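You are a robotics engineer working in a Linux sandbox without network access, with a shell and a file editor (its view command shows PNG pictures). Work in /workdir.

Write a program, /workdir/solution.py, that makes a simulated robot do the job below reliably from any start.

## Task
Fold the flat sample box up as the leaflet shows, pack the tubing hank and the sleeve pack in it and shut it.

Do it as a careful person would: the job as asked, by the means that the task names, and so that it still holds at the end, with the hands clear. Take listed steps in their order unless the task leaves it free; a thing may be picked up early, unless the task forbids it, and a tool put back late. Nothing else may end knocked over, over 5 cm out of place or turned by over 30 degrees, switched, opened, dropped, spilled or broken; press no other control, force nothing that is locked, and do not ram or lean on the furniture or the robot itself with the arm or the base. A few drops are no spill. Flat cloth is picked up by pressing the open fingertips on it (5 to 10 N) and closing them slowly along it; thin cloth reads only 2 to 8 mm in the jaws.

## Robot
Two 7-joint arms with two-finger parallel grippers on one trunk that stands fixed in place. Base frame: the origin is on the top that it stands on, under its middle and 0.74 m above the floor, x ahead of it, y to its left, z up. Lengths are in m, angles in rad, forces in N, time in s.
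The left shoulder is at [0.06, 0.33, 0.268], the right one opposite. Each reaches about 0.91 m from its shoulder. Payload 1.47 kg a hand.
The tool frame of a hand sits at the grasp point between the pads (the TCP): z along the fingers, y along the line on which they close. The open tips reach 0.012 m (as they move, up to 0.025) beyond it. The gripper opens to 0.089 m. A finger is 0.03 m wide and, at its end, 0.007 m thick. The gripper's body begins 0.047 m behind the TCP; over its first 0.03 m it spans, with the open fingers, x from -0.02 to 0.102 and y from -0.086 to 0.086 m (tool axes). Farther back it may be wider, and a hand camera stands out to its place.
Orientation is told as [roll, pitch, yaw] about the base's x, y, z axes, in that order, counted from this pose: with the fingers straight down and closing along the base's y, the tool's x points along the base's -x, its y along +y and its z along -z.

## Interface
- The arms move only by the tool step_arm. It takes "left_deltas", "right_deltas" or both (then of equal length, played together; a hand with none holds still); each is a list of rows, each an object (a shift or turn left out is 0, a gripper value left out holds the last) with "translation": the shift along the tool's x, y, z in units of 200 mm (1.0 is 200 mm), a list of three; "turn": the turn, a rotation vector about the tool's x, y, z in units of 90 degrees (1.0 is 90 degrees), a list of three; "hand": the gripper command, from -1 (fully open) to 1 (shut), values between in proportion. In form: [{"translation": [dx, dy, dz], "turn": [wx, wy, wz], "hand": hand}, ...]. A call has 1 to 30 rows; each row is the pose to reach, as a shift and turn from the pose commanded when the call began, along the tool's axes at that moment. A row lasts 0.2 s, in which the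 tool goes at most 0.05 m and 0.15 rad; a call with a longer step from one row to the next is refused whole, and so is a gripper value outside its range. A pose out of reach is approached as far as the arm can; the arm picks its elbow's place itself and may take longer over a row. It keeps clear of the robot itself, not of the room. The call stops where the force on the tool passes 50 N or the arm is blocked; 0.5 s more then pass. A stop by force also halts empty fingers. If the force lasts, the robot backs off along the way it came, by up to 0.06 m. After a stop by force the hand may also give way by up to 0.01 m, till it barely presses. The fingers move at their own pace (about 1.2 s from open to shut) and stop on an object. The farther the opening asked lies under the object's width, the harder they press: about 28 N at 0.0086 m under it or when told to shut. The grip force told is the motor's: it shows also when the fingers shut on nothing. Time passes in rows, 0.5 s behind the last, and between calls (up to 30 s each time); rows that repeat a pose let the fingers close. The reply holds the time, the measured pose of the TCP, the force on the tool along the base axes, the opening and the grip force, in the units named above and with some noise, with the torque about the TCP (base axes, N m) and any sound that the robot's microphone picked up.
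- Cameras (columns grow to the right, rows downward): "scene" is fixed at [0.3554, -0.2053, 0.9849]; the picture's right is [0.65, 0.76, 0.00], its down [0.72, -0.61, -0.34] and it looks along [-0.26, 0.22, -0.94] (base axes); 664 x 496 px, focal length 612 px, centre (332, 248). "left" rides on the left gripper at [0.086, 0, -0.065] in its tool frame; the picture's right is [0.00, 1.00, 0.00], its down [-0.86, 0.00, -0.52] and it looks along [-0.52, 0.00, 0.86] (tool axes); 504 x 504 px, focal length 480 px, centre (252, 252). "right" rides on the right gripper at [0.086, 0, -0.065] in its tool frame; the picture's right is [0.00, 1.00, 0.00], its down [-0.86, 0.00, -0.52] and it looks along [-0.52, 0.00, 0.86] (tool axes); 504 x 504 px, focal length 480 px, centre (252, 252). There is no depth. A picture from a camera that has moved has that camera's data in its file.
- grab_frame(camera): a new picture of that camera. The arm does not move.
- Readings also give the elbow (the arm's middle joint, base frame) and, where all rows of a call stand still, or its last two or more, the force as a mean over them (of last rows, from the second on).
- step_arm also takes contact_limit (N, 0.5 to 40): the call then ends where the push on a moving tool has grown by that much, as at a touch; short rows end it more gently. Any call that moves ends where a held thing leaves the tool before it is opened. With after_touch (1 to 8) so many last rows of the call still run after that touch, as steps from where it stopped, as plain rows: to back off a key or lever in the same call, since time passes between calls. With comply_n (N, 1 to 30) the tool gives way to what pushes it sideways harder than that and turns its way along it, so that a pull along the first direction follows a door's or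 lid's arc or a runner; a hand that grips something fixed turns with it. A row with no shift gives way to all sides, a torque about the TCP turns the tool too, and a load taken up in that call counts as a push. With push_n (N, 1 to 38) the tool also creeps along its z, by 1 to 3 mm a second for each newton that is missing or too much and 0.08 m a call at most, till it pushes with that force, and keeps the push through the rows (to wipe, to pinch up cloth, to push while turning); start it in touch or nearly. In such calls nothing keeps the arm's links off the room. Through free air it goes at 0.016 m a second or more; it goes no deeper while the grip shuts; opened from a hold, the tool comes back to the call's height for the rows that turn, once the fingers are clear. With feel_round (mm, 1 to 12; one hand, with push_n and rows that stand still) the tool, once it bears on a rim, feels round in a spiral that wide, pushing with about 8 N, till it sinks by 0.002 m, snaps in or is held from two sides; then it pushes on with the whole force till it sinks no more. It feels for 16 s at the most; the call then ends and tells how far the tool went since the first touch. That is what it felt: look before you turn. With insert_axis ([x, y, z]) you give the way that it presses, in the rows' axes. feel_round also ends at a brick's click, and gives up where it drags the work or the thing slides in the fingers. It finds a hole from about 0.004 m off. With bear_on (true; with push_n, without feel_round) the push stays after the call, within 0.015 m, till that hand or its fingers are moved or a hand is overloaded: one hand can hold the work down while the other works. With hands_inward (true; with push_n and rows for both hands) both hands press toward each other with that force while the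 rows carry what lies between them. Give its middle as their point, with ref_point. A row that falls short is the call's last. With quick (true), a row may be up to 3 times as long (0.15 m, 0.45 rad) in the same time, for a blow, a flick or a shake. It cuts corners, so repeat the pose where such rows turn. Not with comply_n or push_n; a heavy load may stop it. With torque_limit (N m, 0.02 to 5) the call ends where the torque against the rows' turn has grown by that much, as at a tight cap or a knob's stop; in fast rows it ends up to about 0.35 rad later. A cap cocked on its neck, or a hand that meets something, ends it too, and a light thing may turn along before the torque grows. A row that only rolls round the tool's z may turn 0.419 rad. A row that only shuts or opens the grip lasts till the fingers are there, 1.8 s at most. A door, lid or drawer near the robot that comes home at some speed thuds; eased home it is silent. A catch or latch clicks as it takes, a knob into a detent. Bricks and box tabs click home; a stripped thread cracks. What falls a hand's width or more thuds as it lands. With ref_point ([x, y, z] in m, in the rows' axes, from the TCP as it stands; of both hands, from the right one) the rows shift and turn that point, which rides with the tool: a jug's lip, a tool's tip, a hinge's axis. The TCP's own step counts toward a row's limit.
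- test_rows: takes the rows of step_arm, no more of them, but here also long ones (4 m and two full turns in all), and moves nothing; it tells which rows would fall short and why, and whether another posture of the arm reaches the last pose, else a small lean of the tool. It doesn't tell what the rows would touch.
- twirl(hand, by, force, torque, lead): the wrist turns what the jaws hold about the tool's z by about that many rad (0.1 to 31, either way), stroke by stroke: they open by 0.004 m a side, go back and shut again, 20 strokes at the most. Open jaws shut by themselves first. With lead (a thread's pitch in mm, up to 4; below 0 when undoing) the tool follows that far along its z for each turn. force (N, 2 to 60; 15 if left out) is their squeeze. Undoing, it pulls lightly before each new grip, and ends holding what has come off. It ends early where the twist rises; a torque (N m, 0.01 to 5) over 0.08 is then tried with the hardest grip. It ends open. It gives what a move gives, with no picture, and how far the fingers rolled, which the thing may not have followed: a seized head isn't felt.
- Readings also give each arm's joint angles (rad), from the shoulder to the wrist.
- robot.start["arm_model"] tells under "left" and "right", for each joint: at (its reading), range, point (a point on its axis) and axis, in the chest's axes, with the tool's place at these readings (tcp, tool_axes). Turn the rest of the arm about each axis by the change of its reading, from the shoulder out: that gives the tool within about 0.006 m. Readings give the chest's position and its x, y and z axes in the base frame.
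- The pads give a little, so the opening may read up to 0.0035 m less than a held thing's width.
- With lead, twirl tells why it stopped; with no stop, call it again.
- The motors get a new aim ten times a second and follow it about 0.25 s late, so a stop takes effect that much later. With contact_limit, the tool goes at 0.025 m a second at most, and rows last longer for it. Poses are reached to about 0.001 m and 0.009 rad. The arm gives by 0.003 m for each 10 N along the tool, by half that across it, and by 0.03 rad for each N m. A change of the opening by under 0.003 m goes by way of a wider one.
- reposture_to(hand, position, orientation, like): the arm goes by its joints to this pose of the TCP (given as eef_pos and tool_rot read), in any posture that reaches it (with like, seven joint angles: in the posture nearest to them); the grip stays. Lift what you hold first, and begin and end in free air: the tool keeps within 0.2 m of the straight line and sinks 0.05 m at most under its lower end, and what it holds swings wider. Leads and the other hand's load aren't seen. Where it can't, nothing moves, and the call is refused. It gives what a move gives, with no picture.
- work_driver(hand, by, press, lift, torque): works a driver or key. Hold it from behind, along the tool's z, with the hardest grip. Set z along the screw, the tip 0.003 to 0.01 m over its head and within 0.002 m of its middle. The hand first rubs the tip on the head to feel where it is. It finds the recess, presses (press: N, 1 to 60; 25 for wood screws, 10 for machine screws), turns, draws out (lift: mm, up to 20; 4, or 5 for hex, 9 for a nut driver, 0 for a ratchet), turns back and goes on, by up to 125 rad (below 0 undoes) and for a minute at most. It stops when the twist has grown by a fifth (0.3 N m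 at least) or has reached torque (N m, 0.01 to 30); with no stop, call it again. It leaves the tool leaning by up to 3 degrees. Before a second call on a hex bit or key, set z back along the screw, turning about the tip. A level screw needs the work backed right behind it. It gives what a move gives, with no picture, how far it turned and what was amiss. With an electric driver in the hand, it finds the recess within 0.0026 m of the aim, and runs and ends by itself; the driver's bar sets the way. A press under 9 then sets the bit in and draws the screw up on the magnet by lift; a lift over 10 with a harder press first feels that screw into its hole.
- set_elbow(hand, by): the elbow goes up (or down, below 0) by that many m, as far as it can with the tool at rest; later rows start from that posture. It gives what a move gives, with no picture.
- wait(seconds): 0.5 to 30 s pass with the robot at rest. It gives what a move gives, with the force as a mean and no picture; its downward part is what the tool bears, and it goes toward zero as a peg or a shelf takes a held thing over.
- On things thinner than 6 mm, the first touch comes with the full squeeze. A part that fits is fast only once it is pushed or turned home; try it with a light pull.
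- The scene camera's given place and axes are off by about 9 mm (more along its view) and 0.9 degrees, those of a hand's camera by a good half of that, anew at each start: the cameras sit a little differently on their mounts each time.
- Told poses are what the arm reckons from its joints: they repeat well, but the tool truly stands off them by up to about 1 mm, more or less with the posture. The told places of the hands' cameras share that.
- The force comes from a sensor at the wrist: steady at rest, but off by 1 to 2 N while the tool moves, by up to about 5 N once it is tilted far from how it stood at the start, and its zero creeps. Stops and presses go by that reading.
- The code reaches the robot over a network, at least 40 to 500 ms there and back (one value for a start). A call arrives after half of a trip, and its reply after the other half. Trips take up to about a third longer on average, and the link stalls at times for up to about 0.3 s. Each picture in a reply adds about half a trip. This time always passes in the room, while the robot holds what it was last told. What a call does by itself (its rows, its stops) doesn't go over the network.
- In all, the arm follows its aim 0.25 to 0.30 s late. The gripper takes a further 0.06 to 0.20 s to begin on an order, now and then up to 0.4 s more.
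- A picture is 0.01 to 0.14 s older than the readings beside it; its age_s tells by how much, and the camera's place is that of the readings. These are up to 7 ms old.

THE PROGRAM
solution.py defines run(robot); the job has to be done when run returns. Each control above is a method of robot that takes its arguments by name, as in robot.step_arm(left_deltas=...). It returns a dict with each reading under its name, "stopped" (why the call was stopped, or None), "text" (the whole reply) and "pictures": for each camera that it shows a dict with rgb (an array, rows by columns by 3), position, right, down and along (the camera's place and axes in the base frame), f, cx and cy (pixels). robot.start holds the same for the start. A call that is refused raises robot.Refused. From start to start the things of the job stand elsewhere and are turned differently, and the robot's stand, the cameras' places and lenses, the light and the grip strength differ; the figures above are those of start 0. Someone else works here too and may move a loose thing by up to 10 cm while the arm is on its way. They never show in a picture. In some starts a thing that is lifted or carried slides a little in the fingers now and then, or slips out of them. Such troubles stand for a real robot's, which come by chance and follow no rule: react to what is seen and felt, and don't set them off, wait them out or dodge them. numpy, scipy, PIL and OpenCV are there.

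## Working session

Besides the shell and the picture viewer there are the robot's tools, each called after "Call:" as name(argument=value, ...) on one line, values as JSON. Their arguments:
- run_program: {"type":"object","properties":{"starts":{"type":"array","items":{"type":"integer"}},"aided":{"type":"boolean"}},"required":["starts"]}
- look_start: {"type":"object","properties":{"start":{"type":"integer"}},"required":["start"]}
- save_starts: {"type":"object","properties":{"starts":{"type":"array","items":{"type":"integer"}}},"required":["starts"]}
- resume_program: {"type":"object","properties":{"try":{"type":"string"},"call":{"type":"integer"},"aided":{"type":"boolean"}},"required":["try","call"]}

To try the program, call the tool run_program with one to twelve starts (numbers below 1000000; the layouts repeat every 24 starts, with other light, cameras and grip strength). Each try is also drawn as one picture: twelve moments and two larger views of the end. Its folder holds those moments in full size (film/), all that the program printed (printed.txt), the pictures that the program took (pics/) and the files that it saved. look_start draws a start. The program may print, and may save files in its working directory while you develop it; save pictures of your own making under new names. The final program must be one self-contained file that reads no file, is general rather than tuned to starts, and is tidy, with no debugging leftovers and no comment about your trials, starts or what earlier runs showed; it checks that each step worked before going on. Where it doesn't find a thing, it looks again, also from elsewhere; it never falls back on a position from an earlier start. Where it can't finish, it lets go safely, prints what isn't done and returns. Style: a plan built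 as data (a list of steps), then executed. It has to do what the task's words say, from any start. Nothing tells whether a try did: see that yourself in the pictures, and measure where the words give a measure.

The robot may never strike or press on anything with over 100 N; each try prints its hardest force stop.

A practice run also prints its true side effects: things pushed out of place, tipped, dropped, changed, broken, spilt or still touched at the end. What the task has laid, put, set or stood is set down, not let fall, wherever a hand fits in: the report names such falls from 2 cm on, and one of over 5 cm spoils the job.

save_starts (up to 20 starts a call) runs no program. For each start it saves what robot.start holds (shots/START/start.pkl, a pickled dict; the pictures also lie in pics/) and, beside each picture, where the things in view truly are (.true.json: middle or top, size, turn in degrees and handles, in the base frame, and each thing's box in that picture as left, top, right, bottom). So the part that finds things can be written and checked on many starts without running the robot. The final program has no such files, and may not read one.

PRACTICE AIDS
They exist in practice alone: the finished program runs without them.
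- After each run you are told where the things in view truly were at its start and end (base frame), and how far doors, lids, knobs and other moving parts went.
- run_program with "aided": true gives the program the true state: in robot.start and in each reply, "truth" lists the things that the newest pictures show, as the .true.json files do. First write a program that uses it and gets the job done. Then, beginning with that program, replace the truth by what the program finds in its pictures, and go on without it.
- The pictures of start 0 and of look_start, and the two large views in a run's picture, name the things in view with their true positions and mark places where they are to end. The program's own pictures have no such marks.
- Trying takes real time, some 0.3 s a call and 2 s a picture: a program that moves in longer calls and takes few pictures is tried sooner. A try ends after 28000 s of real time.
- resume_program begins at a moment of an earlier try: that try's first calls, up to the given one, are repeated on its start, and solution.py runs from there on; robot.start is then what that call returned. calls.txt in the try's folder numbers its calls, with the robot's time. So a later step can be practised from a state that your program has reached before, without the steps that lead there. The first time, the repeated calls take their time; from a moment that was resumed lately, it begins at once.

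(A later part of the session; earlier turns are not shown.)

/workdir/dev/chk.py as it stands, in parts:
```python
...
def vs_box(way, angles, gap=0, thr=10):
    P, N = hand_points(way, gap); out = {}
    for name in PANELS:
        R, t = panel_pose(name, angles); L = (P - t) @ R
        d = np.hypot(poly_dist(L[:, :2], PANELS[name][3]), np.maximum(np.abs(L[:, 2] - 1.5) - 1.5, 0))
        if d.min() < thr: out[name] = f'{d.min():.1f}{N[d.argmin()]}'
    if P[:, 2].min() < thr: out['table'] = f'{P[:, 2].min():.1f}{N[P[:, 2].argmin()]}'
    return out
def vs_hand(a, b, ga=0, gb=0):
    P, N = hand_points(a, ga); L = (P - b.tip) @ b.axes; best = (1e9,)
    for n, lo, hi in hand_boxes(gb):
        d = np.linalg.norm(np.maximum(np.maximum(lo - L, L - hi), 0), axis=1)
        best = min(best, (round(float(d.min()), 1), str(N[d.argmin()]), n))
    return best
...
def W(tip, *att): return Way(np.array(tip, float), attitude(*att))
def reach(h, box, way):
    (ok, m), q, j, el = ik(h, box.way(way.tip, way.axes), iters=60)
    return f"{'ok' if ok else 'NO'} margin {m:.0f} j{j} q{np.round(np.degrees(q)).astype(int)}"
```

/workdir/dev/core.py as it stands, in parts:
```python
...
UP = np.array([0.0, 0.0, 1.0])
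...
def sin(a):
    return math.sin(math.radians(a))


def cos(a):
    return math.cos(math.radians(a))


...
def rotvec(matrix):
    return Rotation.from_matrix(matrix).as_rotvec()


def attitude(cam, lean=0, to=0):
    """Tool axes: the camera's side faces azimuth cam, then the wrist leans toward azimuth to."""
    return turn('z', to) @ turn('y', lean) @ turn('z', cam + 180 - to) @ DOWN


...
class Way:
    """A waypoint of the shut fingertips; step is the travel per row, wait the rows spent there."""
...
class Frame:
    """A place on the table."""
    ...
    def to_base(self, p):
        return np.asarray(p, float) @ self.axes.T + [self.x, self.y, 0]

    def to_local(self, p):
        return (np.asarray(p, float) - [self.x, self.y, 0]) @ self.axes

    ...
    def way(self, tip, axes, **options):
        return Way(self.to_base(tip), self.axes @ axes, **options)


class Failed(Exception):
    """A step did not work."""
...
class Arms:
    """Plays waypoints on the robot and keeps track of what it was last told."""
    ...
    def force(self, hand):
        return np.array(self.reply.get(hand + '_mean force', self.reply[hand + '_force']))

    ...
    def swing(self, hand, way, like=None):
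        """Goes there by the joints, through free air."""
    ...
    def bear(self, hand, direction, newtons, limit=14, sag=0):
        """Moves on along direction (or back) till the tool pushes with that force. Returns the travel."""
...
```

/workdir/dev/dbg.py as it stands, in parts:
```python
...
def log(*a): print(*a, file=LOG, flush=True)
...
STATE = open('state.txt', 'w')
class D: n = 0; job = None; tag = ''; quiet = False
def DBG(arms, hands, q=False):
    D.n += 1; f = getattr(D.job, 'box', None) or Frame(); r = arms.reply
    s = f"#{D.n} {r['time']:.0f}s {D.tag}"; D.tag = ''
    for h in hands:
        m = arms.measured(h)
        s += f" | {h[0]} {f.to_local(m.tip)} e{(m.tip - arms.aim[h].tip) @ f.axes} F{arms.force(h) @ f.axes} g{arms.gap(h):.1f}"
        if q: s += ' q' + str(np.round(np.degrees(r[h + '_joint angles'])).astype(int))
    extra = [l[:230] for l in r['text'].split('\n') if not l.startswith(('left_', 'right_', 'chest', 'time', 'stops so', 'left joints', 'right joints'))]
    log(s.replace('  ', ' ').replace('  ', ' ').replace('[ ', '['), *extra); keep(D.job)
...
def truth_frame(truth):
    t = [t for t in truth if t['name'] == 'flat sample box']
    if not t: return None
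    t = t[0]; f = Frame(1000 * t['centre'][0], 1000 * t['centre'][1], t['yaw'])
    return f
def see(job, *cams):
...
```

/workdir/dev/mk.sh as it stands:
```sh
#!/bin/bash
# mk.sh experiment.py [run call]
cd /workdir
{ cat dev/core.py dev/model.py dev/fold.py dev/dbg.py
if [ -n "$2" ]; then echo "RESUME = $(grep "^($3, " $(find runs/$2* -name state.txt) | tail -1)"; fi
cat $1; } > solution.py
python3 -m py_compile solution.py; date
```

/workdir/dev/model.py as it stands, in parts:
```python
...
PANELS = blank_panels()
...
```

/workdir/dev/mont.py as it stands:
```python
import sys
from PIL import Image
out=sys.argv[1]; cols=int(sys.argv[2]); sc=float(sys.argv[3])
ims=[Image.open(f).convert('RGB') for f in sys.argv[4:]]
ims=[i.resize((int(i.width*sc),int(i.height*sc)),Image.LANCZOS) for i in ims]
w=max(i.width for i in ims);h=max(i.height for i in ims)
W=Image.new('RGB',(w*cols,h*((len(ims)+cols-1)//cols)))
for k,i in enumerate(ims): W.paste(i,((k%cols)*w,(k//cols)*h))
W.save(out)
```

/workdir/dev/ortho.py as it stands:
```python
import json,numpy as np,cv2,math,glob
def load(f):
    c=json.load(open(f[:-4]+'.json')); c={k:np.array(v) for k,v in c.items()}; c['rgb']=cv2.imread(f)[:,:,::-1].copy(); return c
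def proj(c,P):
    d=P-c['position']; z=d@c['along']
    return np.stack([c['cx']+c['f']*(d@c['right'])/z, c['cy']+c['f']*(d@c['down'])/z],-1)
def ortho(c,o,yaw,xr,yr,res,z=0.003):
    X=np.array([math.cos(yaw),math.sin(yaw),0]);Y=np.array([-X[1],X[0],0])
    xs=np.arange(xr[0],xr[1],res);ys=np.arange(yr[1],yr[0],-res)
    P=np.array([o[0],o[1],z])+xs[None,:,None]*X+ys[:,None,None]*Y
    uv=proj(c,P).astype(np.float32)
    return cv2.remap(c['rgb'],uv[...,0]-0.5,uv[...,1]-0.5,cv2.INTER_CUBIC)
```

```bash
cd /workdir
cat > dev/fold.py <<'E'


def heading(az):
    return np.array([cos(az), sin(az), 0.0])


def finger_reach(axes, direction):
    """How far the shut fingers stand out from their middle in that direction."""
    x, y, _ = np.abs(direction @ axes)
    return max(15.5 * x + 6.5 * y, 8 * x + 12.5 * y)


def finger_drop(axes):
    """How far the lowest corner of the shut fingertips lies under their middle."""
    return 15.5 * abs(axes[2, 0]) + 6.5 * abs(axes[2, 1])


HAND_AT = {1: 'left', -1: 'right'}   # the hand that works at the box's +x and -x side
SIDES_PLACE = Frame(225, 0, 90)
LID_PLACE = Frame(220, -90, 0)


class Job:
    def __init__(self, robot):
        self.robot = robot
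        self.arms = Arms(robot)
        self.box = None
        D.job = self  # DEV

    def go(self, hand, *ways, **options):
        return self.arms.go({hand: list(ways)}, **options)

    def at(self, tip, axes, **options):
        return self.box.way(tip, axes, **options)

    def above(self, hand, z, **options):
        aim = self.arms.aim[hand]
        return Way(np.array([*aim.tip[:2], z]), aim.axes, **options)

    def hold_down(self, hand, xy, axes, newtons=26, over=75):
        low = 3 + finger_drop(axes)
        self.go(hand, self.at([*xy, over], axes, gap=0), self.at([*xy, low + 4], axes),
                self.at([*xy, low - newtons / 3.3], axes, step=4, wait=2))
        self.arms.bear(hand, -UP, newtons)

    def raise_panel(self, hand, az, hinge, length, axes, angle, along=0, aside=0, push=16, clear=6, least=1.5):
        """Bends up the flat panel that runs toward azimuth az from its crease at distance hinge.

        The fingers bear on its cut edge and take it up by friction, then get behind it and push it over."""
        out, sag, arm = heading(az), 0.25, 0.8 * length
        outward = self.box.axes @ out
        offset = out * (hinge + finger_reach(axes, out)) + heading(az + 90) * along + UP * finger_drop(axes)

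        def at(u, z, shift=0, **options):
            return self.at(offset + out * u + UP * z + heading(az + 90) * shift, axes, **options)

        self.go(hand, at(length + clear, 70, gap=0), at(length + clear, 8), at(length + clear - 1, -0.7, step=5),
                at(length - 1, -0.7, step=6), at(length - 9, -0.7 - 8 * sag, step=3, wait=2))
        radius = length - 9 - self.arms.bear(hand, -outward, push, sag=sag)
        sunk = -0.7 - (length - 1 - radius) * sag
        self.go(hand, *[at(radius * cos(a), radius * sin(a) + sunk * (1 - a / 60), step=4) for a in range(4, 54, 4)])
        ways = [at(length + clear, radius * sin(52), step=15), at(length + clear, 1.5, aside, step=20),
                at(length - 4, 1.5, aside, step=10)]
        for a in np.linspace(10, min(angle, 90), 11):
            ways.append(at(length * cos(a) + 1.5 * sin(a) - 4 + a / 30, np.clip(length * sin(a) - 7, 1.5, arm), aside, step=7))
        for a in np.arange(angle, 95, -10)[::-1]:
            ways.append(at(arm * cos(a) + 1.5 * sin(a) - 1.5, 1.5 + arm * sin(a) - 1.5 * cos(a), aside, step=6))
        self.go(hand, *ways[:-1], replace(ways[-1], wait=8 if angle > 90 else 2))
        if np.linalg.norm(self.arms.force(hand)) < least:
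            raise Failed('the finger slid off the panel')
        self.go(hand, at(5, arm + 3, aside, step=15), at(length - 5, arm + 3, aside, step=15), at(length, 75, aside))

    def fold_ear(self, hand, side, end, axes):
        path = []
        for a in range(-45, 166, 15):
            crease = np.array([side * 83, end * 60.7, 15])
            normal = np.array([side * cos(a), end * sin(a), 0])
            path.append(crease + 24 * np.array([-side * sin(a), end * cos(a), 0])
                        + normal * (1.5 + finger_reach(axes, normal)))
        self.go(hand, self.at(path[0] + 50 * UP, axes, gap=0), *[self.at(p, axes, step=20) for p in path],
                self.at(path[-1], axes), *[self.at(p, axes, step=20) for p in path[-3:-8:-2]],
                self.at(path[-7] + 50 * UP, axes, step=25))

    def slide_box(self, hand, goal, lift=0):
        """Takes the gripped box to a new place."""
        start, aim = self.box, self.arms.aim[hand]
        tip, axes = start.to_local(aim.tip), start.axes.T @ aim.axes
        count = int(abs(goal.yaw - start.yaw) / 7) + 1
        places = np.linspace([start.x, start.y, start.yaw], [goal.x, goal.y, goal.yaw], count + 1)[1:]
        self.box = goal
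        self.go(hand, *[Frame(*p).way(tip + lift * UP, axes, step=15) for p in places], goal.way(tip, axes, step=10))

    def crease_inner_wall(self):
        anvil, lifter = attitude(-90, 35, 180), attitude(-90, 35, 0)
        self.arms.go({'right': [self.at([-20, -92.5, 75], anvil, gap=0)], 'left': [self.at([30, -170, 75], lifter, gap=0)]})
        self.hold_down('right', (0, -92.5), anvil, over=30)
        self.raise_panel('left', -90, 110.1, 36.4, lifter, 90, along=-3, aside=30)
        self.go('right', self.at([-3, -90, 20], anvil), self.at([-110, -90, 80], attitude(-90, 20, 180)))

    def slide_by_inner_wall(self, goal):
        axes = attitude(0, 30, -90)

        def grip(u, **options):
            return self.at([0, -110.1 - u * cos(60), 1.5 + u * sin(60)], axes, **options)

        self.go('left', grip(80, gap=40), grip(45), grip(19, step=12))
        self.go('left', grip(19, gap=0))
        self.slide_box('left', goal)
        self.go('left', grip(19, gap=40))
        self.go('left', grip(90))

    def raise_side(self, side):
        hand, az = HAND_AT[side], 90 - 90 * side
        self.hold_down(HAND_AT[-side], (-side * 22, 20), attitude(az + 180 - side * 15, 22, az + 180 - side * 15))
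        self.raise_panel(hand, az, 81.5, 39, attitude(az - side * 15), 158, along=side * 20, least=8)

    def fold_ears(self, side):
        for end in (1, -1):
            self.fold_ear(HAND_AT[side], side, end, attitude(-90))

    def raise_front_wall(self):
        self.raise_panel('right', -90, 64, 47.6, attitude(-105), 80, along=18, push=13, clear=33)

    def straddle(self, y, z, lean, gap=33, **options):
        middle = np.array([-15, y + gap / 2 * cos(lean), z + gap / 2 * sin(lean)])
        return self.at(middle, attitude(0, lean, -90), gap=gap, **options)
E
cat > dev/x8.py <<'E'
def run(robot):
    j = Job(robot); j.box = truth_frame(robot.start['truth']); a = j.arms; A = attitude
    like = np.radians([45, -20, 0, 130, 0, 60, -45])
    a.swing('left', Way(np.array([310., 130, 130]), A(0)), like); a.swing('right', Way(np.array([310., -190, 130]), A(0)), like)
    j.crease_inner_wall(); see(j, 'left')
    j.slide_by_inner_wall(SIDES_PLACE); j.box = see(j, 'left')
    j.go('left', j.at([140, -40, 80], A(-40), gap=0))
    for s in (1, -1):
        j.raise_side(s); see(j, HAND_AT[s])
        j.fold_ears(s); j.box = see(j, HAND_AT[s])
        if s > 0:
            a.go({'left': [j.at([90, -40, 80], A(-40))], 'right': [j.above('right', 60), j.at([-140, 0, 80], A(195))]})
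    j.raise_front_wall(); j.box = see(j, 'right')
    S = j.straddle
    j.go('right', S(-160, 70, 0), S(-155, 40, 55), S(-130, 23, 55), S(-95, 23, 55, step=8), S(-67, 25, 55, step=4, wait=2)); see(j, 'right')
    j.go('right', S(-66.5, 23, 42, step=2), S(-66, 20, 30, step=2, wait=2)); see(j, 'right')
    j.go('right', S(-65.5, 17, 20, step=1), S(-65, 15, 10, step=1, wait=2)); see(j, 'right')
    j.go('right', S(-65, 10, 0, step=1, wait=2)); see(j, 'right')
    j.go('right', j.at([-15, -60.5, 10], A(0), gap=0, step=3, wait=4)); see(j, 'left', 'right')
E
python3 - <<'E'
import sys; sys.path.insert(0,'/workdir/dev')
from chk import *
def S(y,z,lean,gap,x=-15,cam=0):
    e = np.array([0, cos(lean), sin(lean)])
    return Way(np.array([x, y, z]) + gap / 2 * e, attitude(cam, lean, -90))
ang={'right side':85,'left side':85,'right front ear':90,'left front ear':90,'right back ear':70,'left back ear':70,'front wall':90,'wall top':90,'inner wall':0}
B=Frame(225,0,90)
H=W((22,20,9),15,22,15)
print('holder',vs_box(H,ang),reach('left',B,H))
for y,z,l,g in [(-65.5,20,55,33),(-65.5,20,30,33),(-65.5,15,10,33),(-65,10,0,33),(-65.5,10,0,10)]:
    w=S(y,z,l,g); print(l,vs_hand(w,H,g),vs_hand(H,w,0,g),reach('right',B,w))
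for p in [(-140,20,0),(-70,20,15)]: w=W(p,195); print(vs_hand(w,H),reach('right',B,w))
for p in [(18,-130,0),(18,-88,30)]: w=W(p,-105); print(vs_hand(w,H),reach('right',B,w))
for p in [(-110,95,15),(-60,80,15),(-55,45,15),(-55,-45,15)]: w=W(p,-90); print(vs_hand(w,H),reach('right',B,w))
E
```

```text
holder {'floor': '0.2pad', 'table': '3.2pad'} ok margin 27 j4 q[ 25   4  51 154 124  -3  55]
55 (46.3, 'pad', 'knuckle') (46.3, 'knuckle', 'pad') ok margin 78 j2 q[ 54  40 -21 103  38  94 -76]
30 (26.0, 'knuckle', 'blackbox') (25.9, 'blackbox', 'knuckle') ok margin 57 j4 q[ 93  30 -53 124  44  72 -78]
10 (8.8, 'knuckle', 'blackbox') (8.8, 'blackbox', 'knuckle') ok margin 42 j4 q[-59 -24 112 139  43  47 -70]
0 (0.0, 'body2', 'blackbox') (0.0, 'blackbox', 'body2') ok margin 37 j4 q[-46 -27 106 144  46  37 -68]
0 (4.1, 'body2', 'blackbox') (4.0, 'blackbox', 'body2') ok margin 38 j4 q[-50 -26 109 143  45  37 -68]
(82.2, 'blackbox', 'blackbox') ok margin 13 j4 q[-12 -78  87 168  85  78  75]
(14.7, 'blackbox', 'blackbox') ok margin 25 j4 q[-17 -81  86 156  83  83  82]
(43.6, 'blackbox', 'body2') ok margin 55 j4 q[-60 -55 106 126  67  59  20]
(5.8, 'blackbox', 'body2') ok margin 50 j4 q[-47 -58  96 131  68  66  23]
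(62.4, 'body2', 'blackbox') ok margin 12 j4 q[  9 -85  84 169  83  86  20]
(11.4, 'body2', 'blackbox') ok margin 22 j4 q[ -2 -80  86 159  82  82  19]
(3.5, 'body2', 'blackbox') ok margin 25 j4 q[-11 -71  87 156  79  74  13]
(14.2, 'body2', 'blackbox') ok margin 33 j4 q[-34 -56  91 148  71  61   3]
```

```bash
cd /workdir; cat > tmp/srch.py <<'E'
import sys; sys.path.insert(0,'/workdir/dev')
from chk import *
import itertools
def S(y,z,lean,gap,x=-15,cam=0):
    e = np.array([0, cos(lean), sin(lean)])
    return Way(np.array([x, y, z]) + gap / 2 * e, attitude(cam, lean, -90))
ang={'right side':85,'left side':85,'right front ear':90,'left front ear':90,'right back ear':65,'left back ear':65,'front wall':90,'wall top':90,'inner wall':0}
B=Frame(225,0,90)
A_=[(W((-68,20,15),195),0)]+[(W(p,-90),0) for p in [(-60,80,15),(-55,45,15),(-55,-45,15)]]
B_=[(S(-65,10,0,33,-10),33),(W((18,-88,30),-105),0)]
for name,others in (('a',A_),('b',B_)):
    res=[]
    for x,y,cam,lean,to in itertools.product((10,25),(20,) if name=='a' else (20,32),(0,30,60,90,-90,-45,-20),(22,30),(0,20,40)):
        ax=attitude(cam,lean,to); H=Way(np.array([x,y,3+15.5*abs(ax[2,0])+6.5*abs(ax[2,1])]),ax)
        vb=vs_box(H,ang,thr=30); m=min([float(re.match(r'-?[\d.]+',v).group()) for k,v in vb.items() if k not in('floor','table')]+[30])
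        if m<8: continue
        d=min(vs_hand(H,w,0,g)[0] for w,g in others)
        res.append((min(d,m*2),d,m,(x,y,cam,lean,to),H))
    res.sort(key=lambda r:-r[0])
    for r in res[:6]: print(name,r[1:4],reach('left',B,r[4]))
E
time python3 tmp/srch.py
```

```text
a (26.8, 10.3, (25, 20, 0, 30, 0)) ok margin 21 j4 q[101  -3 -35 160 118  11  39]
a (18.6, 8.8, (25, 20, 30, 30, 20)) ok margin 18 j4 q[ -7 -25  89 163 129  21  82]
a (11.8, 10.3, (10, 20, 0, 30, 0)) ok margin 23 j4 q[ 87  -1 -19 158 118  12  42]
a (10.7, 14.0, (25, 20, 0, 22, 0)) ok margin 20 j4 q[113  -2 -41 161  92   5  71]
a (10.2, 15.9, (25, 20, 30, 30, 40)) ok margin 19 j4 q[ -4 -40 101 162 126  18 102]
a (7.6, 10.4, (25, 20, -20, 22, 0)) ok margin 20 j4 q[ 84  -2 -12 161  92   6  52]
b (18.7, 13.0, (25, 32, 30, 30, 40)) ok margin 18 j4 q[  0 -41 102 163 125  18 107]
b (17.1, 18.5, (10, 32, 30, 30, 40)) ok margin 21 j4 q[ -3 -41 103 160 123  17 108]
b (10.5, 8.8, (25, 32, 30, 30, 20)) ok margin 16 j4 q[ -3 -29  89 165 129  23  88]
b (8.1, 18.5, (25, 32, 30, 22, 40)) ok margin 20 j4 q[ -7 -27 100 161 102  10 117]
b (6.9, 15.9, (25, 20, 30, 30, 40)) ok margin 19 j4 q[ -4 -40 101 162 126  18 102]
b (6.5, 16.6, (10, 20, 30, 30, 40)) ok margin 21 j4 q[ -7 -40 103 160 124  17 103]
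real	0m16.646s
user	0m14.577s
sys	0m2.259s
```

```bash
cd /workdir; python3 - <<'E'
import sys,json,glob; sys.path.insert(0,'/workdir/dev')
from chk import *
import ortho as O
pts=np.array([(*p,0) for v in PANELS.values() for p in v[3]])
out=[]
for s in range(24):
    t=[t for f in glob.glob(f'shots/{s}/pics/*.true.json') for t in (lambda d: d if isinstance(d,list) else d.get('things',d))(json.load(open(f))) if t['name']=='flat sample box'][0]
    F=Frame(t['centre'][0]*1000,t['centre'][1]*1000,t['yaw']); P=F.to_base(pts)
    c=O.load(glob.glob(f'shots/{s}/pics/*scene.png')[0])
    im=O.ortho(c,(0,0),math.pi/2,(-0.38,0.25),(-0.55,-0.25),0.002,0).astype(float)
    g=im[...,0]-im[...,2]; ok=im.sum(-1)>0
    d=np.where(ok[:-4]&ok[4:],np.clip(g[:-4]-g[4:],0,30),0).sum(1)
    out.append(f"{s}:{P[:,0].max():.0f}/{250+2*(d.argmax()+2)}")
print(*out)
E
```

```text
0:333/350 1:340/402 2:369/398 3:348/368 4:329/356 5:316/352 6:327/376 7:317/366 8:378/402 9:357/370 10:331/370 11:350/364 12:286/304 13:408/402 14:328/380 15:322/356 16:381/418 17:380/382 18:406/482 19:320/380 20:424/424 21:418/410 22:361/430 23:360/360
```

```bash
cd /workdir; python3 - <<'E'
import sys; sys.path.insert(0,'/workdir/dev')
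from chk import *
def S(y,z,lean,gap,x=-15,cam=0):
    e = np.array([0, cos(lean), sin(lean)])
    return Way(np.array([x, y, z]) + gap / 2 * e, attitude(cam, lean, -90))
ang={'right side':85,'left side':85,'right front ear':90,'left front ear':90,'right back ear':65,'left back ear':65,'front wall':90,'wall top':90,'inner wall':0}
A_=[(W((-68,20,15),195),0)]+[(W(p,-90),0) for p in [(-60,80,15),(-55,45,15),(-55,-45,15)]]
B_=[(S(-65,10,0,33,-10),33),(W((18,-88,30),-105),0)]
for x,y,cam,lean,to in [(25,20,0,28,0),(22,20,-15,28,-15),(20,20,10,30,10),(15,28,40,30,45),(15,25,50,28,50),(15,25,60,30,60),(15,22,90,30,70)]:
    ax=attitude(cam,lean,to); H=Way(np.array([x,y,3+15.5*abs(ax[2,0])+6.5*abs(ax[2,1])]),ax)
    vb={k:v for k,v in vs_box(H,ang,thr=15).items() if k not in('floor','table')}
    print((x,y,cam,lean,to),vb,'a',min(vs_hand(H,w,0,g)[0] for w,g in A_),'b',min(vs_hand(H,w,0,g)[0] for w,g in B_))
    for x0 in (240,285):
        B=Frame(x0,0,90); w=B.way(H.tip,H.axes); print('    ',reach('left',B,H),'wrist',w.tip-270*w.axes[:,2])
E
```

```text
(25, 20, 0, 28, 0) {'inner wall': '11.3knuckle', 'right back ear': '12.6knuckle'} a 22.7 b 0.0
     ok margin 21 j4 q[ 83  -2 -18 160 109  12  49] wrist [220.  151.8 248.7]
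     ok margin 25 j4 q[-20   8  77 156  96   8  51] wrist [265.  151.8 248.7]
(22, 20, -15, 28, -15) {'inner wall': '11.3knuckle', 'right side': '14.9knuckle', 'right back ear': '13.9knuckle'} a 16.0 b 0.0
     ok margin 21 j4 q[-19  -6  79 160  89  25  51] wrist [252.8 144.4 248.7]
     ok margin 27 j4 q[-44 -34  94 154  93  54  50] wrist [297.8 144.4 248.7]
(20, 20, 10, 30, 10) {'inner wall': '10.3knuckle', 'right back ear': '12.5knuckle'} a 18.3 b 0.0
     ok margin 24 j4 q[ 52   0  15 157 132   9  36] wrist [196.6 152.9 244.6]
     ok margin 27 j4 q[ 14   4  45 154 120   9  40] wrist [241.6 152.9 244.6]
(15, 28, 40, 30, 45) {'right side': '14.8knuckle'} a 0.0 b 11.9
     ok margin 22 j4 q[ -8 -41 105 159 122  15 115] wrist [116.5 110.5 244.8]
     ok margin 25 j4 q[-21 -39 105 156 124  18 103] wrist [161.5 110.5 244.8]
(15, 25, 50, 28, 50) {'right side': '13.1knuckle'} a 0.0 b 4.4
     ok margin 23 j4 q[  48    0   12  158 -115   10  -47] wrist [117.9  96.5 248.7]
     ok margin 29 j4 q[  48    4    4  152 -123    7  -46] wrist [162.9  96.5 248.7]
(15, 25, 60, 30, 60) {'right side': '12.1knuckle'} a 0.0 b 11.5
     ok margin 22 j4 q[  -2   -2   67  159 -102   15  -45] wrist [ 98.1  82.5 244.6]
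     ok margin 28 j4 q[-26 -37 114 153 115   6 132] wrist [143.1  82.5 244.6]
(15, 22, 90, 30, 70) {'right side': '9.2knuckle', 'right back ear': '4.8knuckle'} a 0.0 b 13.8
     ok margin 22 j4 q[ 48  -1  21 159 -88  22 -28] wrist [ 91.1  61.2 245.2]
     ok margin 27 j7 q[-46 -27 132 146 122 -11 148] wrist [136.1  61.2 245.2]
```

```bash
cd /workdir; python3 - <<'E'
s=open('dev/fold.py').read()
s=s.replace("attitude(az + 180 - side * 15, 22, az + 180 - side * 15))","attitude(az + 180, 28, az + 180))")
s=s.replace("np.array([-15, y + gap","np.array([-10, y + gap")
open('dev/fold.py','w').write(s)
s=open('dev/x8.py').read()
s=s.replace("    like =","    ext = j.box.to_base([(*p, 0) for v in PANELS.values() for p in v[3]])[:, 0].max(); SIDES_PLACE = Frame(float(np.clip(ext - 50, 240, 285)), 0, 90)\n    like =")
s=s.replace("    S = j.straddle\n","    S = j.straddle\n    j.go('left', j.above('left', 25)); j.hold_down('left', (15, 30), A(40, 30, 45), 15, over=25)\n").replace("[-15, -60.5","[-10, -60.5")
open('dev/x8.py','w').write(s)
E
sh dev/mk.sh dev/x8.py
```

```text
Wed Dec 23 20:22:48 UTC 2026
```

Call:
run_program(starts=[3,2,10], aided=true)

```text
start 3: the program crashed; ended at 26 s after 9 calls; force stops 0; side effects: flat box front is still touched; flat box roll is still touched; picture: runs/036_start3/film.png
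truly, at the start (base frame, m): flat sample box middle [0.197, -0.048, 0.002], turned 94.0 degrees; tubing hank middle [0.203, -0.279, 0.009], turned -18.0 degrees; flat sample box inside top [0.195, -0.048, 0.003], turned 94.0 degrees; sleeve pack middle [0.032, 0.187, 0.013], turned 43.0 degrees; flat sample box right front ear middle [0.276, 0.058, 0.002], turned to -0.0 degrees (shut 90.0, open 0.0); flat sample box inner wall middle [0.326, -0.04, 0.002], turned to 0.0 degrees (shut 90.0, open 0.0); flat sample box wall top middle [0.304, -0.041, 0.002], turned to -0.0 degrees (shut 90.0, open 0.0); flat sample box front wall middle [0.281, -0.043, 0.002], turned to -0.0 degrees (shut 90.0, open 0.0); flat sample box right side middle [0.191, 0.053, 0.002], turned to 0.0 degrees (shut 90.0, open 0.0); flat sample box left front ear middle [0.288, -0.144, 0.002], turned to -0.0 degrees (shut 90.0, open 0.0); flat sample box right back ear middle [0.108, 0.047, 0.002], turned to 0.0 degrees (shut 90.0, open 0.0); flat sample box left side middle [0.203, -0.149, 0.002], turned to 0.0 degrees (shut 90.0, open 0.0); flat sample box back wall middle [0.113, -0.053, 0.002], turned to -0.0 degrees (shut 90.0, open 0.0); flat sample box left back ear middle [0.121, -0.154, 0.002], turned to 0.0 degrees (shut 90.0, open 0.0)
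truly, at the end (base frame, m): flat sample box middle [0.198, -0.048, 0.002], turned 94.0 degrees; tubing hank middle [0.203, -0.279, 0.009], turned -18.0 degrees; flat sample box inside top [0.196, -0.048, 0.003], turned 94.0 degrees; sleeve pack middle [0.032, 0.187, 0.013], turned 43.0 degrees; flat sample box front wall middle [0.282, -0.042, 0.001], turned to -0.1 degrees (shut 90.0, open 0.0); flat sample box wall top middle [0.304, -0.041, 0.001], turned to 0.5 degrees (shut 90.0, open 0.0); flat sample box inner wall middle [0.327, -0.039, 0.002], turned to -0.4 degrees (shut 90.0, open 0.0); flat sample box right front ear middle [0.276, 0.058, 0.002], turned to 0.0 degrees (shut 90.0, open 0.0); flat sample box left side middle [0.204, -0.149, 0.002], turned to 0.0 degrees (shut 90.0, open 0.0); flat sample box right side middle [0.191, 0.053, 0.002], turned to 0.0 degrees (shut 90.0, open 0.0); flat sample box back wall middle [0.114, -0.053, 0.002], turned to -0.0 degrees (shut 90.0, open 0.0); flat sample box left back ear middle [0.122, -0.154, 0.002], turned to 0.0 degrees (shut 90.0, open 0.0); flat sample box right back ear middle [0.109, 0.048, 0.002], turned to -0.0 degrees (shut 90.0, open 0.0); flat sample box lid middle [0.036, -0.058, 0.002], turned to -0.0 degrees (shut 90.0, open 0.0); flat sample box left lid wing middle [0.039, -0.149, 0.002], turned to 0.0 degrees (shut 90.0, open 0.0); flat sample box right lid wing middle [0.028, 0.033, 0.002], turned to -0.0 degrees (shut 90.0, open 0.0)
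truly, parts that move: flat sample box right front ear turns from 90 (shut) to 0 (open) degrees: -0 at the start, -0 to -0 on the way, 0 at the end; flat sample box inner wall turns from 90 (shut) to 0 (open) degrees: 0 at the start, -0.4 to 0.7 on the way, -0.4 at the end; flat sample box wall top turns from 90 (shut) to 0 (open) degrees: -0 at the start, -0 to 0.8 on the way, 0.5 at the end; flat sample box front wall turns from 90 (shut) to 0 (open) degrees: -0 at the start, -0.1 to -0 on the way, -0.1 at the end; flat sample box right side turns from 90 (shut) to 0 (open) degrees: 0 at the start, 0 to 0 on the way, 0 at the end; flat sample box left front ear turns from 90 (shut) to 0 (open) degrees: -0 at the start, -0 to -0 on the way, 0 at the end; flat sample box right back ear turns from 90 (shut) to 0 (open) degrees: 0 at the start, 0 to 0 on the way, -0 at the end; flat sample box left side turns from 90 (shut) to 0 (open) degrees: 0 at the start, 0 to 0 on the way, 0 at the end
Traceback (most recent call last):
  File "solution.py", line 406, in run
    j.crease_inner_wall(); see(j, 'left')
    ~~~~~~~~~~~~~~~~~~~^^
  File "solution.py", line 330, in crease_inner_wall
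    self.raise_panel('left', -90, 110.1, 36.4, lifter, 90, along=-3, aside=30)
    ~~~~~~~~~~~~~~~~^^^^^^^^^^^^^^^^^^^^^^^^^^^^^^^^^^^^^^^^^^^^^^^^^^^^^^^^^^
  File "solution.py", line 303, in raise_panel
    raise Failed('the finger slid off the panel')
<run_path>.Failed: the finger slid off the panel

start 2: the program crashed; ended at 51 s after 23 calls; force stops 0; side effects: none; picture: runs/036_start2/film.png
truly, at the start (base frame, m): flat sample box middle [0.204, -0.06, 0.002], turned 64.0 degrees; tubing hank middle [0.226, -0.322, 0.009], turned 129.0 degrees; flat sample box inside top [0.203, -0.06, 0.003], turned 64.0 degrees; sleeve pack middle [0.001, 0.148, 0.013], turned 129.0 degrees; flat sample box inner wall middle [0.321, -0.117, 0.002], turned to 0.0 degrees (shut 90.0, open 0.0); flat sample box wall top middle [0.3, -0.107, 0.002], turned to -0.0 degrees (shut 90.0, open 0.0); flat sample box front wall middle [0.28, -0.097, 0.002], turned to -0.0 degrees (shut 90.0, open 0.0); flat sample box right side middle [0.249, 0.031, 0.002], turned to 0.0 degrees (shut 90.0, open 0.0); flat sample box right back ear middle [0.174, 0.067, 0.002], turned to 0.0 degrees (shut 90.0, open 0.0); flat sample box left front ear middle [0.237, -0.188, 0.002], turned to -0.0 degrees (shut 90.0, open 0.0)
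truly, at the end (base frame, m): flat sample box middle [0.199, -0.06, 0.002], turned 65.0 degrees; tubing hank middle [0.226, -0.322, 0.009], turned 129.0 degrees; flat sample box inside top [0.197, -0.059, 0.003], turned 65.0 degrees; sleeve pack middle [0.001, 0.148, 0.013], turned 129.0 degrees; flat sample box left front ear middle [0.234, -0.187, 0.002], turned to 0.0 degrees (shut 90.0, open 0.0); flat sample box right side middle [0.241, 0.032, 0.002], turned to 0.0 degrees (shut 90.0, open 0.0); flat sample box right front ear middle [0.318, -0.003, 0.002], turned to 0.0 degrees (shut 90.0, open 0.0); flat sample box left side middle [0.157, -0.152, 0.002], turned to 0.0 degrees (shut 90.0, open 0.0); flat sample box front wall middle [0.275, -0.095, 0.002], turned to -0.1 degrees (shut 90.0, open 0.0); flat sample box wall top middle [0.296, -0.104, 0.002], turned to 0.1 degrees (shut 90.0, open 0.0); flat sample box inner wall middle [0.316, -0.114, 0.002], turned to 1.4 degrees (shut 90.0, open 0.0); flat sample box right back ear middle [0.166, 0.067, 0.002], turned to -0.0 degrees (shut 90.0, open 0.0); flat sample box left back ear middle [0.081, -0.117, 0.002], turned to -0.0 degrees (shut 90.0, open 0.0); flat sample box back wall middle [0.123, -0.025, 0.002], turned to 0.0 degrees (shut 90.0, open 0.0); flat sample box right lid wing middle [0.087, 0.092, 0.002], turned to -0.0 degrees (shut 90.0, open 0.0); flat sample box left lid wing middle [0.011, -0.074, 0.002], turned to 0.0 degrees (shut 90.0, open 0.0)
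truly, parts that move: flat sample box inner wall turns from 90 (shut) to 0 (open) degrees: 0 at the start, -0.4 to 16.2 on the way, 1.4 at the end; flat sample box wall top turns from 90 (shut) to 0 (open) degrees: -0 at the start, -0 to 10.4 on the way, 0.1 at the end; flat sample box front wall turns from 90 (shut) to 0 (open) degrees: -0 at the start, -0.2 to -0 on the way, -0.1 at the end; flat sample box right side turns from 90 (shut) to 0 (open) degrees: 0 at the start, 0 to 0 on the way, 0 at the end; flat sample box right back ear turns from 90 (shut) to 0 (open) degrees: 0 at the start, 0 to 0 on the way, -0 at the end; flat sample box left front ear turns from 90 (shut) to 0 (open) degrees: -0 at the start, -0 to -0 on the way, 0 at the end; flat sample box right lid wing turns from 90 (shut) to 0 (open) degrees: 0 at the start, 0 to 0 on the way, -0 at the end; flat sample box back wall turns from 90 (shut) to 0 (open) degrees: -0 at the start, -0 to -0 on the way, 0 at the end
Traceback (most recent call last):
  File "solution.py", line 410, in run
    j.raise_side(s); see(j, HAND_AT[s])
    ~~~~~~~~~~~~^^^
  File "solution.py", line 347, in raise_side
    self.hold_down(HAND_AT[-side], (-side * 22, 20), attitude(az + 180, 28, az + 180))
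    ~~~~~~~~~~~~~~^^^^^^^^^^^^^^^^^^^^^^^^^^^^^^^^^^^^^^^^^^^^^^^^^^^^^^^^^^^^^^^^^^^^
  File "solution.py", line 275, in hold_down
    self.go(hand, self.at([*xy, over], axes, gap=0), self.at([*xy, low + 4], axes),
    ~~~~~~~^^^^^^^^^^^^^^^^^^^^^^^^^^^^^^^^^^^^^^^^^^^^^^^^^^^^^^^^^^^^^^^^^^^^^^^^
  File "solution.py", line 264, in go
    return self.arms.go({hand: list(ways)}, **options)
           ~~~~~~~~~~~~^^^^^^^^^^^^^^^^^^^^^^^^^^^^^^^
  File "solution.py", line 155, in go
    raise Failed('a move fell short: ' + stopped)
<run_path>.Failed: a move fell short: out of reach

start 10: the program crashed; ended at 30 s after 11 calls; force stops 0; side effects: flat box front is still touched; flat box roll is still touched; picture: runs/036_start10/film.png
truly, at the start (base frame, m): flat sample box middle [0.175, -0.083, 0.002], turned 82.0 degrees; tubing hank middle [0.257, -0.316, 0.009], turned 44.0 degrees; flat sample box inside top [0.174, -0.083, 0.003], turned 82.0 degrees; sleeve pack middle [0.023, 0.104, 0.013], turned -99.0 degrees; flat sample box inner wall middle [0.303, -0.101, 0.002], turned to 0.0 degrees (shut 90.0, open 0.0); flat sample box wall top middle [0.281, -0.098, 0.002], turned to -0.0 degrees (shut 90.0, open 0.0); flat sample box right front ear middle [0.274, 0.005, 0.002], turned to -0.0 degrees (shut 90.0, open 0.0); flat sample box front wall middle [0.258, -0.095, 0.002], turned to -0.0 degrees (shut 90.0, open 0.0); flat sample box left front ear middle [0.245, -0.195, 0.002], turned to -0.0 degrees (shut 90.0, open 0.0); flat sample box right side middle [0.19, 0.017, 0.002], turned to 0.0 degrees (shut 90.0, open 0.0); flat sample box left side middle [0.161, -0.183, 0.002], turned to 0.0 degrees (shut 90.0, open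 0.0); flat sample box right back ear middle [0.108, 0.029, 0.002], turned to 0.0 degrees (shut 90.0, open 0.0); flat sample box back wall middle [0.092, -0.071, 0.002], turned to -0.0 degrees (shut 90.0, open 0.0); flat sample box left back ear middle [0.079, -0.171, 0.002], turned to 0.0 degrees (shut 90.0, open 0.0)
truly, at the end (base frame, m): flat sample box middle [0.169, -0.08, 0.002], turned 82.0 degrees; tubing hank middle [0.257, -0.316, 0.009], turned 44.0 degrees; flat sample box inside top [0.168, -0.08, 0.003], turned 82.0 degrees; sleeve pack middle [0.023, 0.104, 0.013], turned -99.0 degrees; flat sample box front wall middle [0.252, -0.091, 0.002], turned to -0.1 degrees (shut 90.0, open 0.0); flat sample box wall top middle [0.275, -0.094, 0.001], turned to 0.2 degrees (shut 90.0, open 0.0); flat sample box inner wall middle [0.297, -0.097, 0.003], turned to 4.1 degrees (shut 90.0, open 0.0); flat sample box right front ear middle [0.267, 0.009, 0.002], turned to 0.0 degrees (shut 90.0, open 0.0); flat sample box left side middle [0.156, -0.181, 0.002], turned to 0.0 degrees (shut 90.0, open 0.0); flat sample box right side middle [0.183, 0.02, 0.002], turned to 0.0 degrees (shut 90.0, open 0.0); flat sample box back wall middle [0.086, -0.069, 0.002], turned to -0.0 degrees (shut 90.0, open 0.0); flat sample box left back ear middle [0.074, -0.169, 0.002], turned to -0.0 degrees (shut 90.0, open 0.0); flat sample box right back ear middle [0.1, 0.031, 0.002], turned to -0.0 degrees (shut 90.0, open 0.0); flat sample box lid middle [0.008, -0.059, 0.002], turned to -0.0 degrees (shut 90.0, open 0.0); flat sample box left lid wing middle [-0.006, -0.149, 0.002], turned to 0.0 degrees (shut 90.0, open 0.0); flat sample box right lid wing middle [0.018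, 0.032, 0.002], turned to -0.0 degrees (shut 90.0, open 0.0)
truly, parts that move: flat sample box inner wall turns from 90 (shut) to 0 (open) degrees: 0 at the start, -0.4 to 18.5 on the way, 4.1 at the end; flat sample box wall top turns from 90 (shut) to 0 (open) degrees: -0 at the start, -0 to 9.9 on the way, 0.2 at the end; flat sample box right front ear turns from 90 (shut) to 0 (open) degrees: -0 at the start, -0 to -0 on the way, 0 at the end; flat sample box front wall turns from 90 (shut) to 0 (open) degrees: -0 at the start, -0.2 to -0 on the way, -0.1 at the end; flat sample box left front ear turns from 90 (shut) to 0 (open) degrees: -0 at the start, -0 to -0 on the way, 0 at the end; flat sample box right side turns from 90 (shut) to 0 (open) degrees: 0 at the start, 0 to 0 on the way, 0 at the end; flat sample box left side turns from 90 (shut) to 0 (open) degrees: 0 at the start, 0 to 0 on the way, 0 at the end; flat sample box right back ear turns from 90 (shut) to 0 (open) degrees: 0 at the start, 0 to 0 on the way, -0 at the end
Traceback (most recent call last):
  File "solution.py", line 406, in run
    j.crease_inner_wall(); see(j, 'left')
    ~~~~~~~~~~~~~~~~~~~^^
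  File "solution.py", line 330, in crease_inner_wall
    self.raise_panel('left', -90, 110.1, 36.4, lifter, 90, along=-3, aside=30)
    ~~~~~~~~~~~~~~~~^^^^^^^^^^^^^^^^^^^^^^^^^^^^^^^^^^^^^^^^^^^^^^^^^^^^^^^^^^
  File "solution.py", line 303, in raise_panel
    raise Failed('the finger slid off the panel')
<run_path>.Failed: the finger slid off the panel
```

```bash
cd /workdir; cat > dev/last.sh <<'E'
#!/bin/bash
# last.sh [from-line] : logs of the newest run (all its starts)
n=$(ls /workdir/runs | tail -1 | cut -c1-3)
for d in /workdir/runs/${n}_*; do echo $d; tail -n +${1:-1} $d/log.txt | cut -c1-${2:-210}; done; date
E
sh dev/last.sh | awk 'NR<12 || NR>11' | head -60
```

```text
/workdir/runs/036_start10
#1 4s | l [230.4 -103.8 129.4] e[0. 0. 0.] F[0.1 0. 0. ] g88.8 q[-8 -34 46 152 28 57 16]
#2 7s | r [-87.3 -148.3 130.3] e[0. 0. 0.] F[-0.1 -0.1 0. ] g88.8 q[-8 -39 37 157 26 58 8]
#3 11s | r [-20. -92.5 74.4] e[0. -0. -0.6] F[-0.4 0. 0.1] g0.0 | l [29.4 -169.8 75.2] e[-0.6 0.2 0.2] F[0.6 0.1 0.9] g0.0
#4 13s | r [1. -92.2 4. ] e[1. 0.3 5.1] F[-3.6 -1.5 15.7] g0.0
#5 14s | r [0.9 -92.1 3.5] e[0.9 0.4 7.6] F[-5.8 -2. 22.8] g0.0
#6 18s | l [-2.5 -160.6 3.5] e[0.5 -7.6 2.5] F[0.2 -8.3 1.7] g0.0
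#7 19s | l [-1.8 -158.9 3.6] e[1.2 -10.2 3.7] F[0.4 -10.8 2.5] g0.0
#8 20s | l [-1.7 -158.2 3.4] e[1.3 -12.3 4.2] F[1.2 -12.6 4.4] g0.0
#9 22s | l [-1.4 -157.2 3.4] e[1.6 -13.2 4.7] F[0.8 -13.7 4.1] g0.0
#10 25s | l [-1.3 -150.7 21.7] e[1.7 -13.8 4.2] F[2. -15. 4.] g0.0
#11 30s | l [26.9 -125.6 33.3] e[-0.1 0.5 0.5] F[0.5 0.1 0.8] g0.0
/workdir/runs/036_start2
#1 4s | l [217.3 -11.8 129.5] e[0. 0. 0.] F[0. 0. 0.4] g88.8 q[-9 -34 46 151 28 57 15]
#2 8s | r [-70.5 -151.9 130.1] e[0. 0. 0.] F[0. 0. -0.4] g88.8 q[-7 -39 36 158 26 58 8]
#3 11s | r [-19.8 -92.4 74.8] e[0.2 0.1 -0.2] F[-0.5 -0. 0.4] g0.0 | l [30.1 -170.7 75.1] e[0.1 -0.7 0.1] F[-0.8 0.3 1.7] g0.0
#4 13s | r [0. -92.9 4.5] e[0. -0.4 5.7] F[-3.5 -1.7 17.7] g0.0
#5 15s | r [0.1 -92.9 4.2] e[0.1 -0.4 7.7] F[-4.6 -2.7 24.1] g0.0
#6 18s | l [-0.9 -160.4 3.4] e[2.1 -7.4 2.3] F[-1.3 -7.5 2. ] g0.0
#7 19s | l [-0.1 -157.9 3.3] e[2.9 -9.6 3.4] F[-1.1 -10. 2.5] g0.0
#8 20s | l [0.2 -156.5 3.2] e[3.2 -11.5 4.2] F[-2. -12.1 3.5] g0.0
#9 22s | l [0.5 -155.1 3.1] e[3.5 -12.3 4.6] F[-1.8 -13.3 3. ] g0.0
#10 23s | l [0.7 -154.6 3.1] e[3.7 -13.3 5. ] F[-2.2 -14.1 4.3] g0.0
#11 26s | l [1. -149. 20.7] e[4. -13.7 5.3] F[-1.3 -14.9 4. ] g0.0
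#12 31s | l [27.3 -127.6 32.7] e[0.3 -1.5 -0.2] F[-1.2 0.4 1.6] g0.0
#13 32s | l [27.6 -162.7 79.2] e[0.6 -0.7 0.5] F[-1.2 0.2 1. ] g0.0
#14 35s | r [-109.5 -89.7 80.6] e[0.5 0.3 0.6] F[-0.1 0.4 0.3] g0.0
#15 SEE BW=0 FW=0 IW=1 LBE=0 LFE=0 LID=0 LS=0 LW=0 RBE=0 RFE=0 RS=0 WT=0 box=([-2.0, 4.0, 2.0], 1, 0)
#16 39s | l [0.4 -120.7 18. ] e[0.4 -1.1 0. ] F[-0.3 0.9 0.2] g40.0
#17 41s | l [0.6 -120.7 17.9] e[0.6 -1.1 -0.1] F[-0.5 0.7 0.2] g0.0
#18 44s | l [0.4 -120.8 18.2] e[0.4 -1.2 0.3] F[-0.4 0.9 0.7] g0.0
#19 46s | l [0.4 -120.8 18.2] e[0.4 -1.2 0.3] F[-0.4 0.9 0.7] g40.0
#20 47s | l [0.6 -155.7 80. ] e[0.6 -0.6 0.6] F[0.4 0.9 0. ] g40.0
#21 SEE BW=0 FW=0 IW=1 LBE=0 LFE=0 LID=0 LS=0 LW=0 RBE=0 RFE=0 RS=0 WT=0 box=([-60.0, 86.0, 2.0], -25, 0)
#22 49s | l [140.5 -41. 80.2] e[0.5 -1. 0.2] F[-0.2 0.2 -0.1] g0.0
#23 50s | r [-93.3 -72. 78.6] e[-71.3 -92. 76.2] F[-0.3 -0.1 0. ] g0.0 right hand out of reach, approached as far as the arm can: row 3 (row 3: the arm would meet the robot's body; short by 0.009 m and 0.105 ra
/workdir/runs/036_start3
#1 4s | l [169.9 -125.3 130. ] e[0. 0. 0.] F[0.1 0.3 -0.4] g88.7 q[-8 -34 46 152 28 57 16]
#2 8s | r [-149.4 -103.1 129.7] e[0. 0. 0.] F[0.2 0.2 -0.3] g88.7 q[-8 -39 37 158 26 58 8]
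#3 10s | r [-20.2 -92. 76. ] e[-0.2 0.5 1. ] F[0.7 0.1 0.2] g0.0 | l [30. -170. 74.9] e[-0. 0. -0.1] F[0.8 0.1 -0.2] g0.0
#4 12s | r [0.3 -91.7 4.8] e[0.3 0.8 5.9] F[-2.8 5.3 17.4] g0.0
#5 14s | r [0.3 -91.7 4.3] e[0.3 0.8 7.9] F[-4.4 7.6 25.4] g0.0
#6 17s | l [-3.1 -162.5 4.1] e[-0.1 -9.5 3. ] F[-0.2 -12.4 -0.1] g0.0
#7 18s | l [-2.8 -162.6 4.9] e[0.2 -11.6 4.3] F[-0.7 -15.2 0. ] g0.0
#8 22s | l [-3.2 -140.7 24.1] e[-0.2 0.5 0.8] F[0.6 -0.4 -0.2] g0.0
#9 26s | l [26.9 -125.4 33.2] e[-0.1 0.7 0.4] F[0.8 -0.3 -0.2] g0.0
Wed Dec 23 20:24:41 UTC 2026
```

```bash
cd /workdir; ls runs/036_start2/film; tail -3 runs/036_start2/calls.txt | cut -c1-200; python3 dev/mont.py tmp/m.png 2 1 runs/036_start2/film/11*.png runs/035_start3/film/11*.png
```

```text
00_0s.png
01_8s.png
02_13s.png
03_13s.png
04_19s.png
05_26s.png
06_32s.png
07_39s.png
08_44s.png
09_44s.png
10_51s.png
11_51s.png
21 46.8 s grab_frame
22 49.3 s step_arm
23 50.5 s step_arm
```

View /workdir/tmp/m.png

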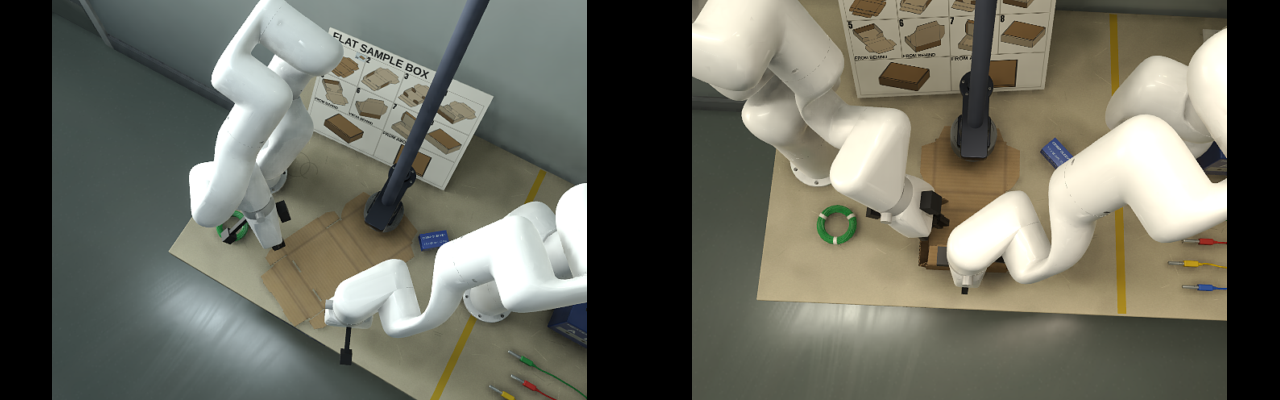

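```bash
cd /workdir
python3 - <<'E'
s=open('dev/dbg.py').read()
s=s.replace("class D:","DATA = open('data.txt', 'w')\nclass D:")
s=s.replace("        if q: s +=","        print(repr((D.n, h, [float(v) for v in r[h + '_joint angles']], (m.tip - arms.aim[h].tip).round(2).tolist(), rotvec(m.axes @ arms.aim[h].axes.T).round(4).tolist(), arms.force(h).tolist(), list(r[h + '_wrist_torque']), m.tip.round(2).tolist(), m.axes[:, 2].round(4).tolist())), file=DATA, flush=True)\n        if q: s +=")
open('dev/dbg.py','w').write(s)
E
cat > dev/c1.py <<'E'
def run(robot):
    j = Job(robot); j.box = Frame(); a = j.arms; A = attitude
    like = np.radians([45, -20, 0, 130, 0, 60, -45])
    a.swing('left', Way(np.array([310., 130, 130]), A(0)), like); a.swing('right', Way(np.array([310., -190, 130]), A(0)), like)
    for pl, pr, lean, to in (((310, 100), (300, -200), 0, 0), ((240, 130), (310, -180), 30, 20), ((320, 110), (320, -170), 30, 80)):
        P = {'left': (np.array([*pl, 0.]), A(0, lean, to)), 'right': (np.array([*pr, 0.]), A(0, lean, -to))}
        def go(d, **o): a.go({h: [Way(p + [0, 0, finger_drop(R)] + d, R, gap=0, **o)] for h, (p, R) in P.items()})
        go([0, 0, 50]); go([0, 0, 4], wait=3)
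        for d in ([0, 0, -4], [0, 0, -9], [2.5, 0, -9], [-2.5, 0, -9], [0, 2.5, -9], [0, -2.5, -9]): go(d, step=4, wait=3)
        go([0, 0, 4], step=4); go([0, 0, 50])
E
sh dev/mk.sh dev/c1.py
```

```text
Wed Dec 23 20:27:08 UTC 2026
```

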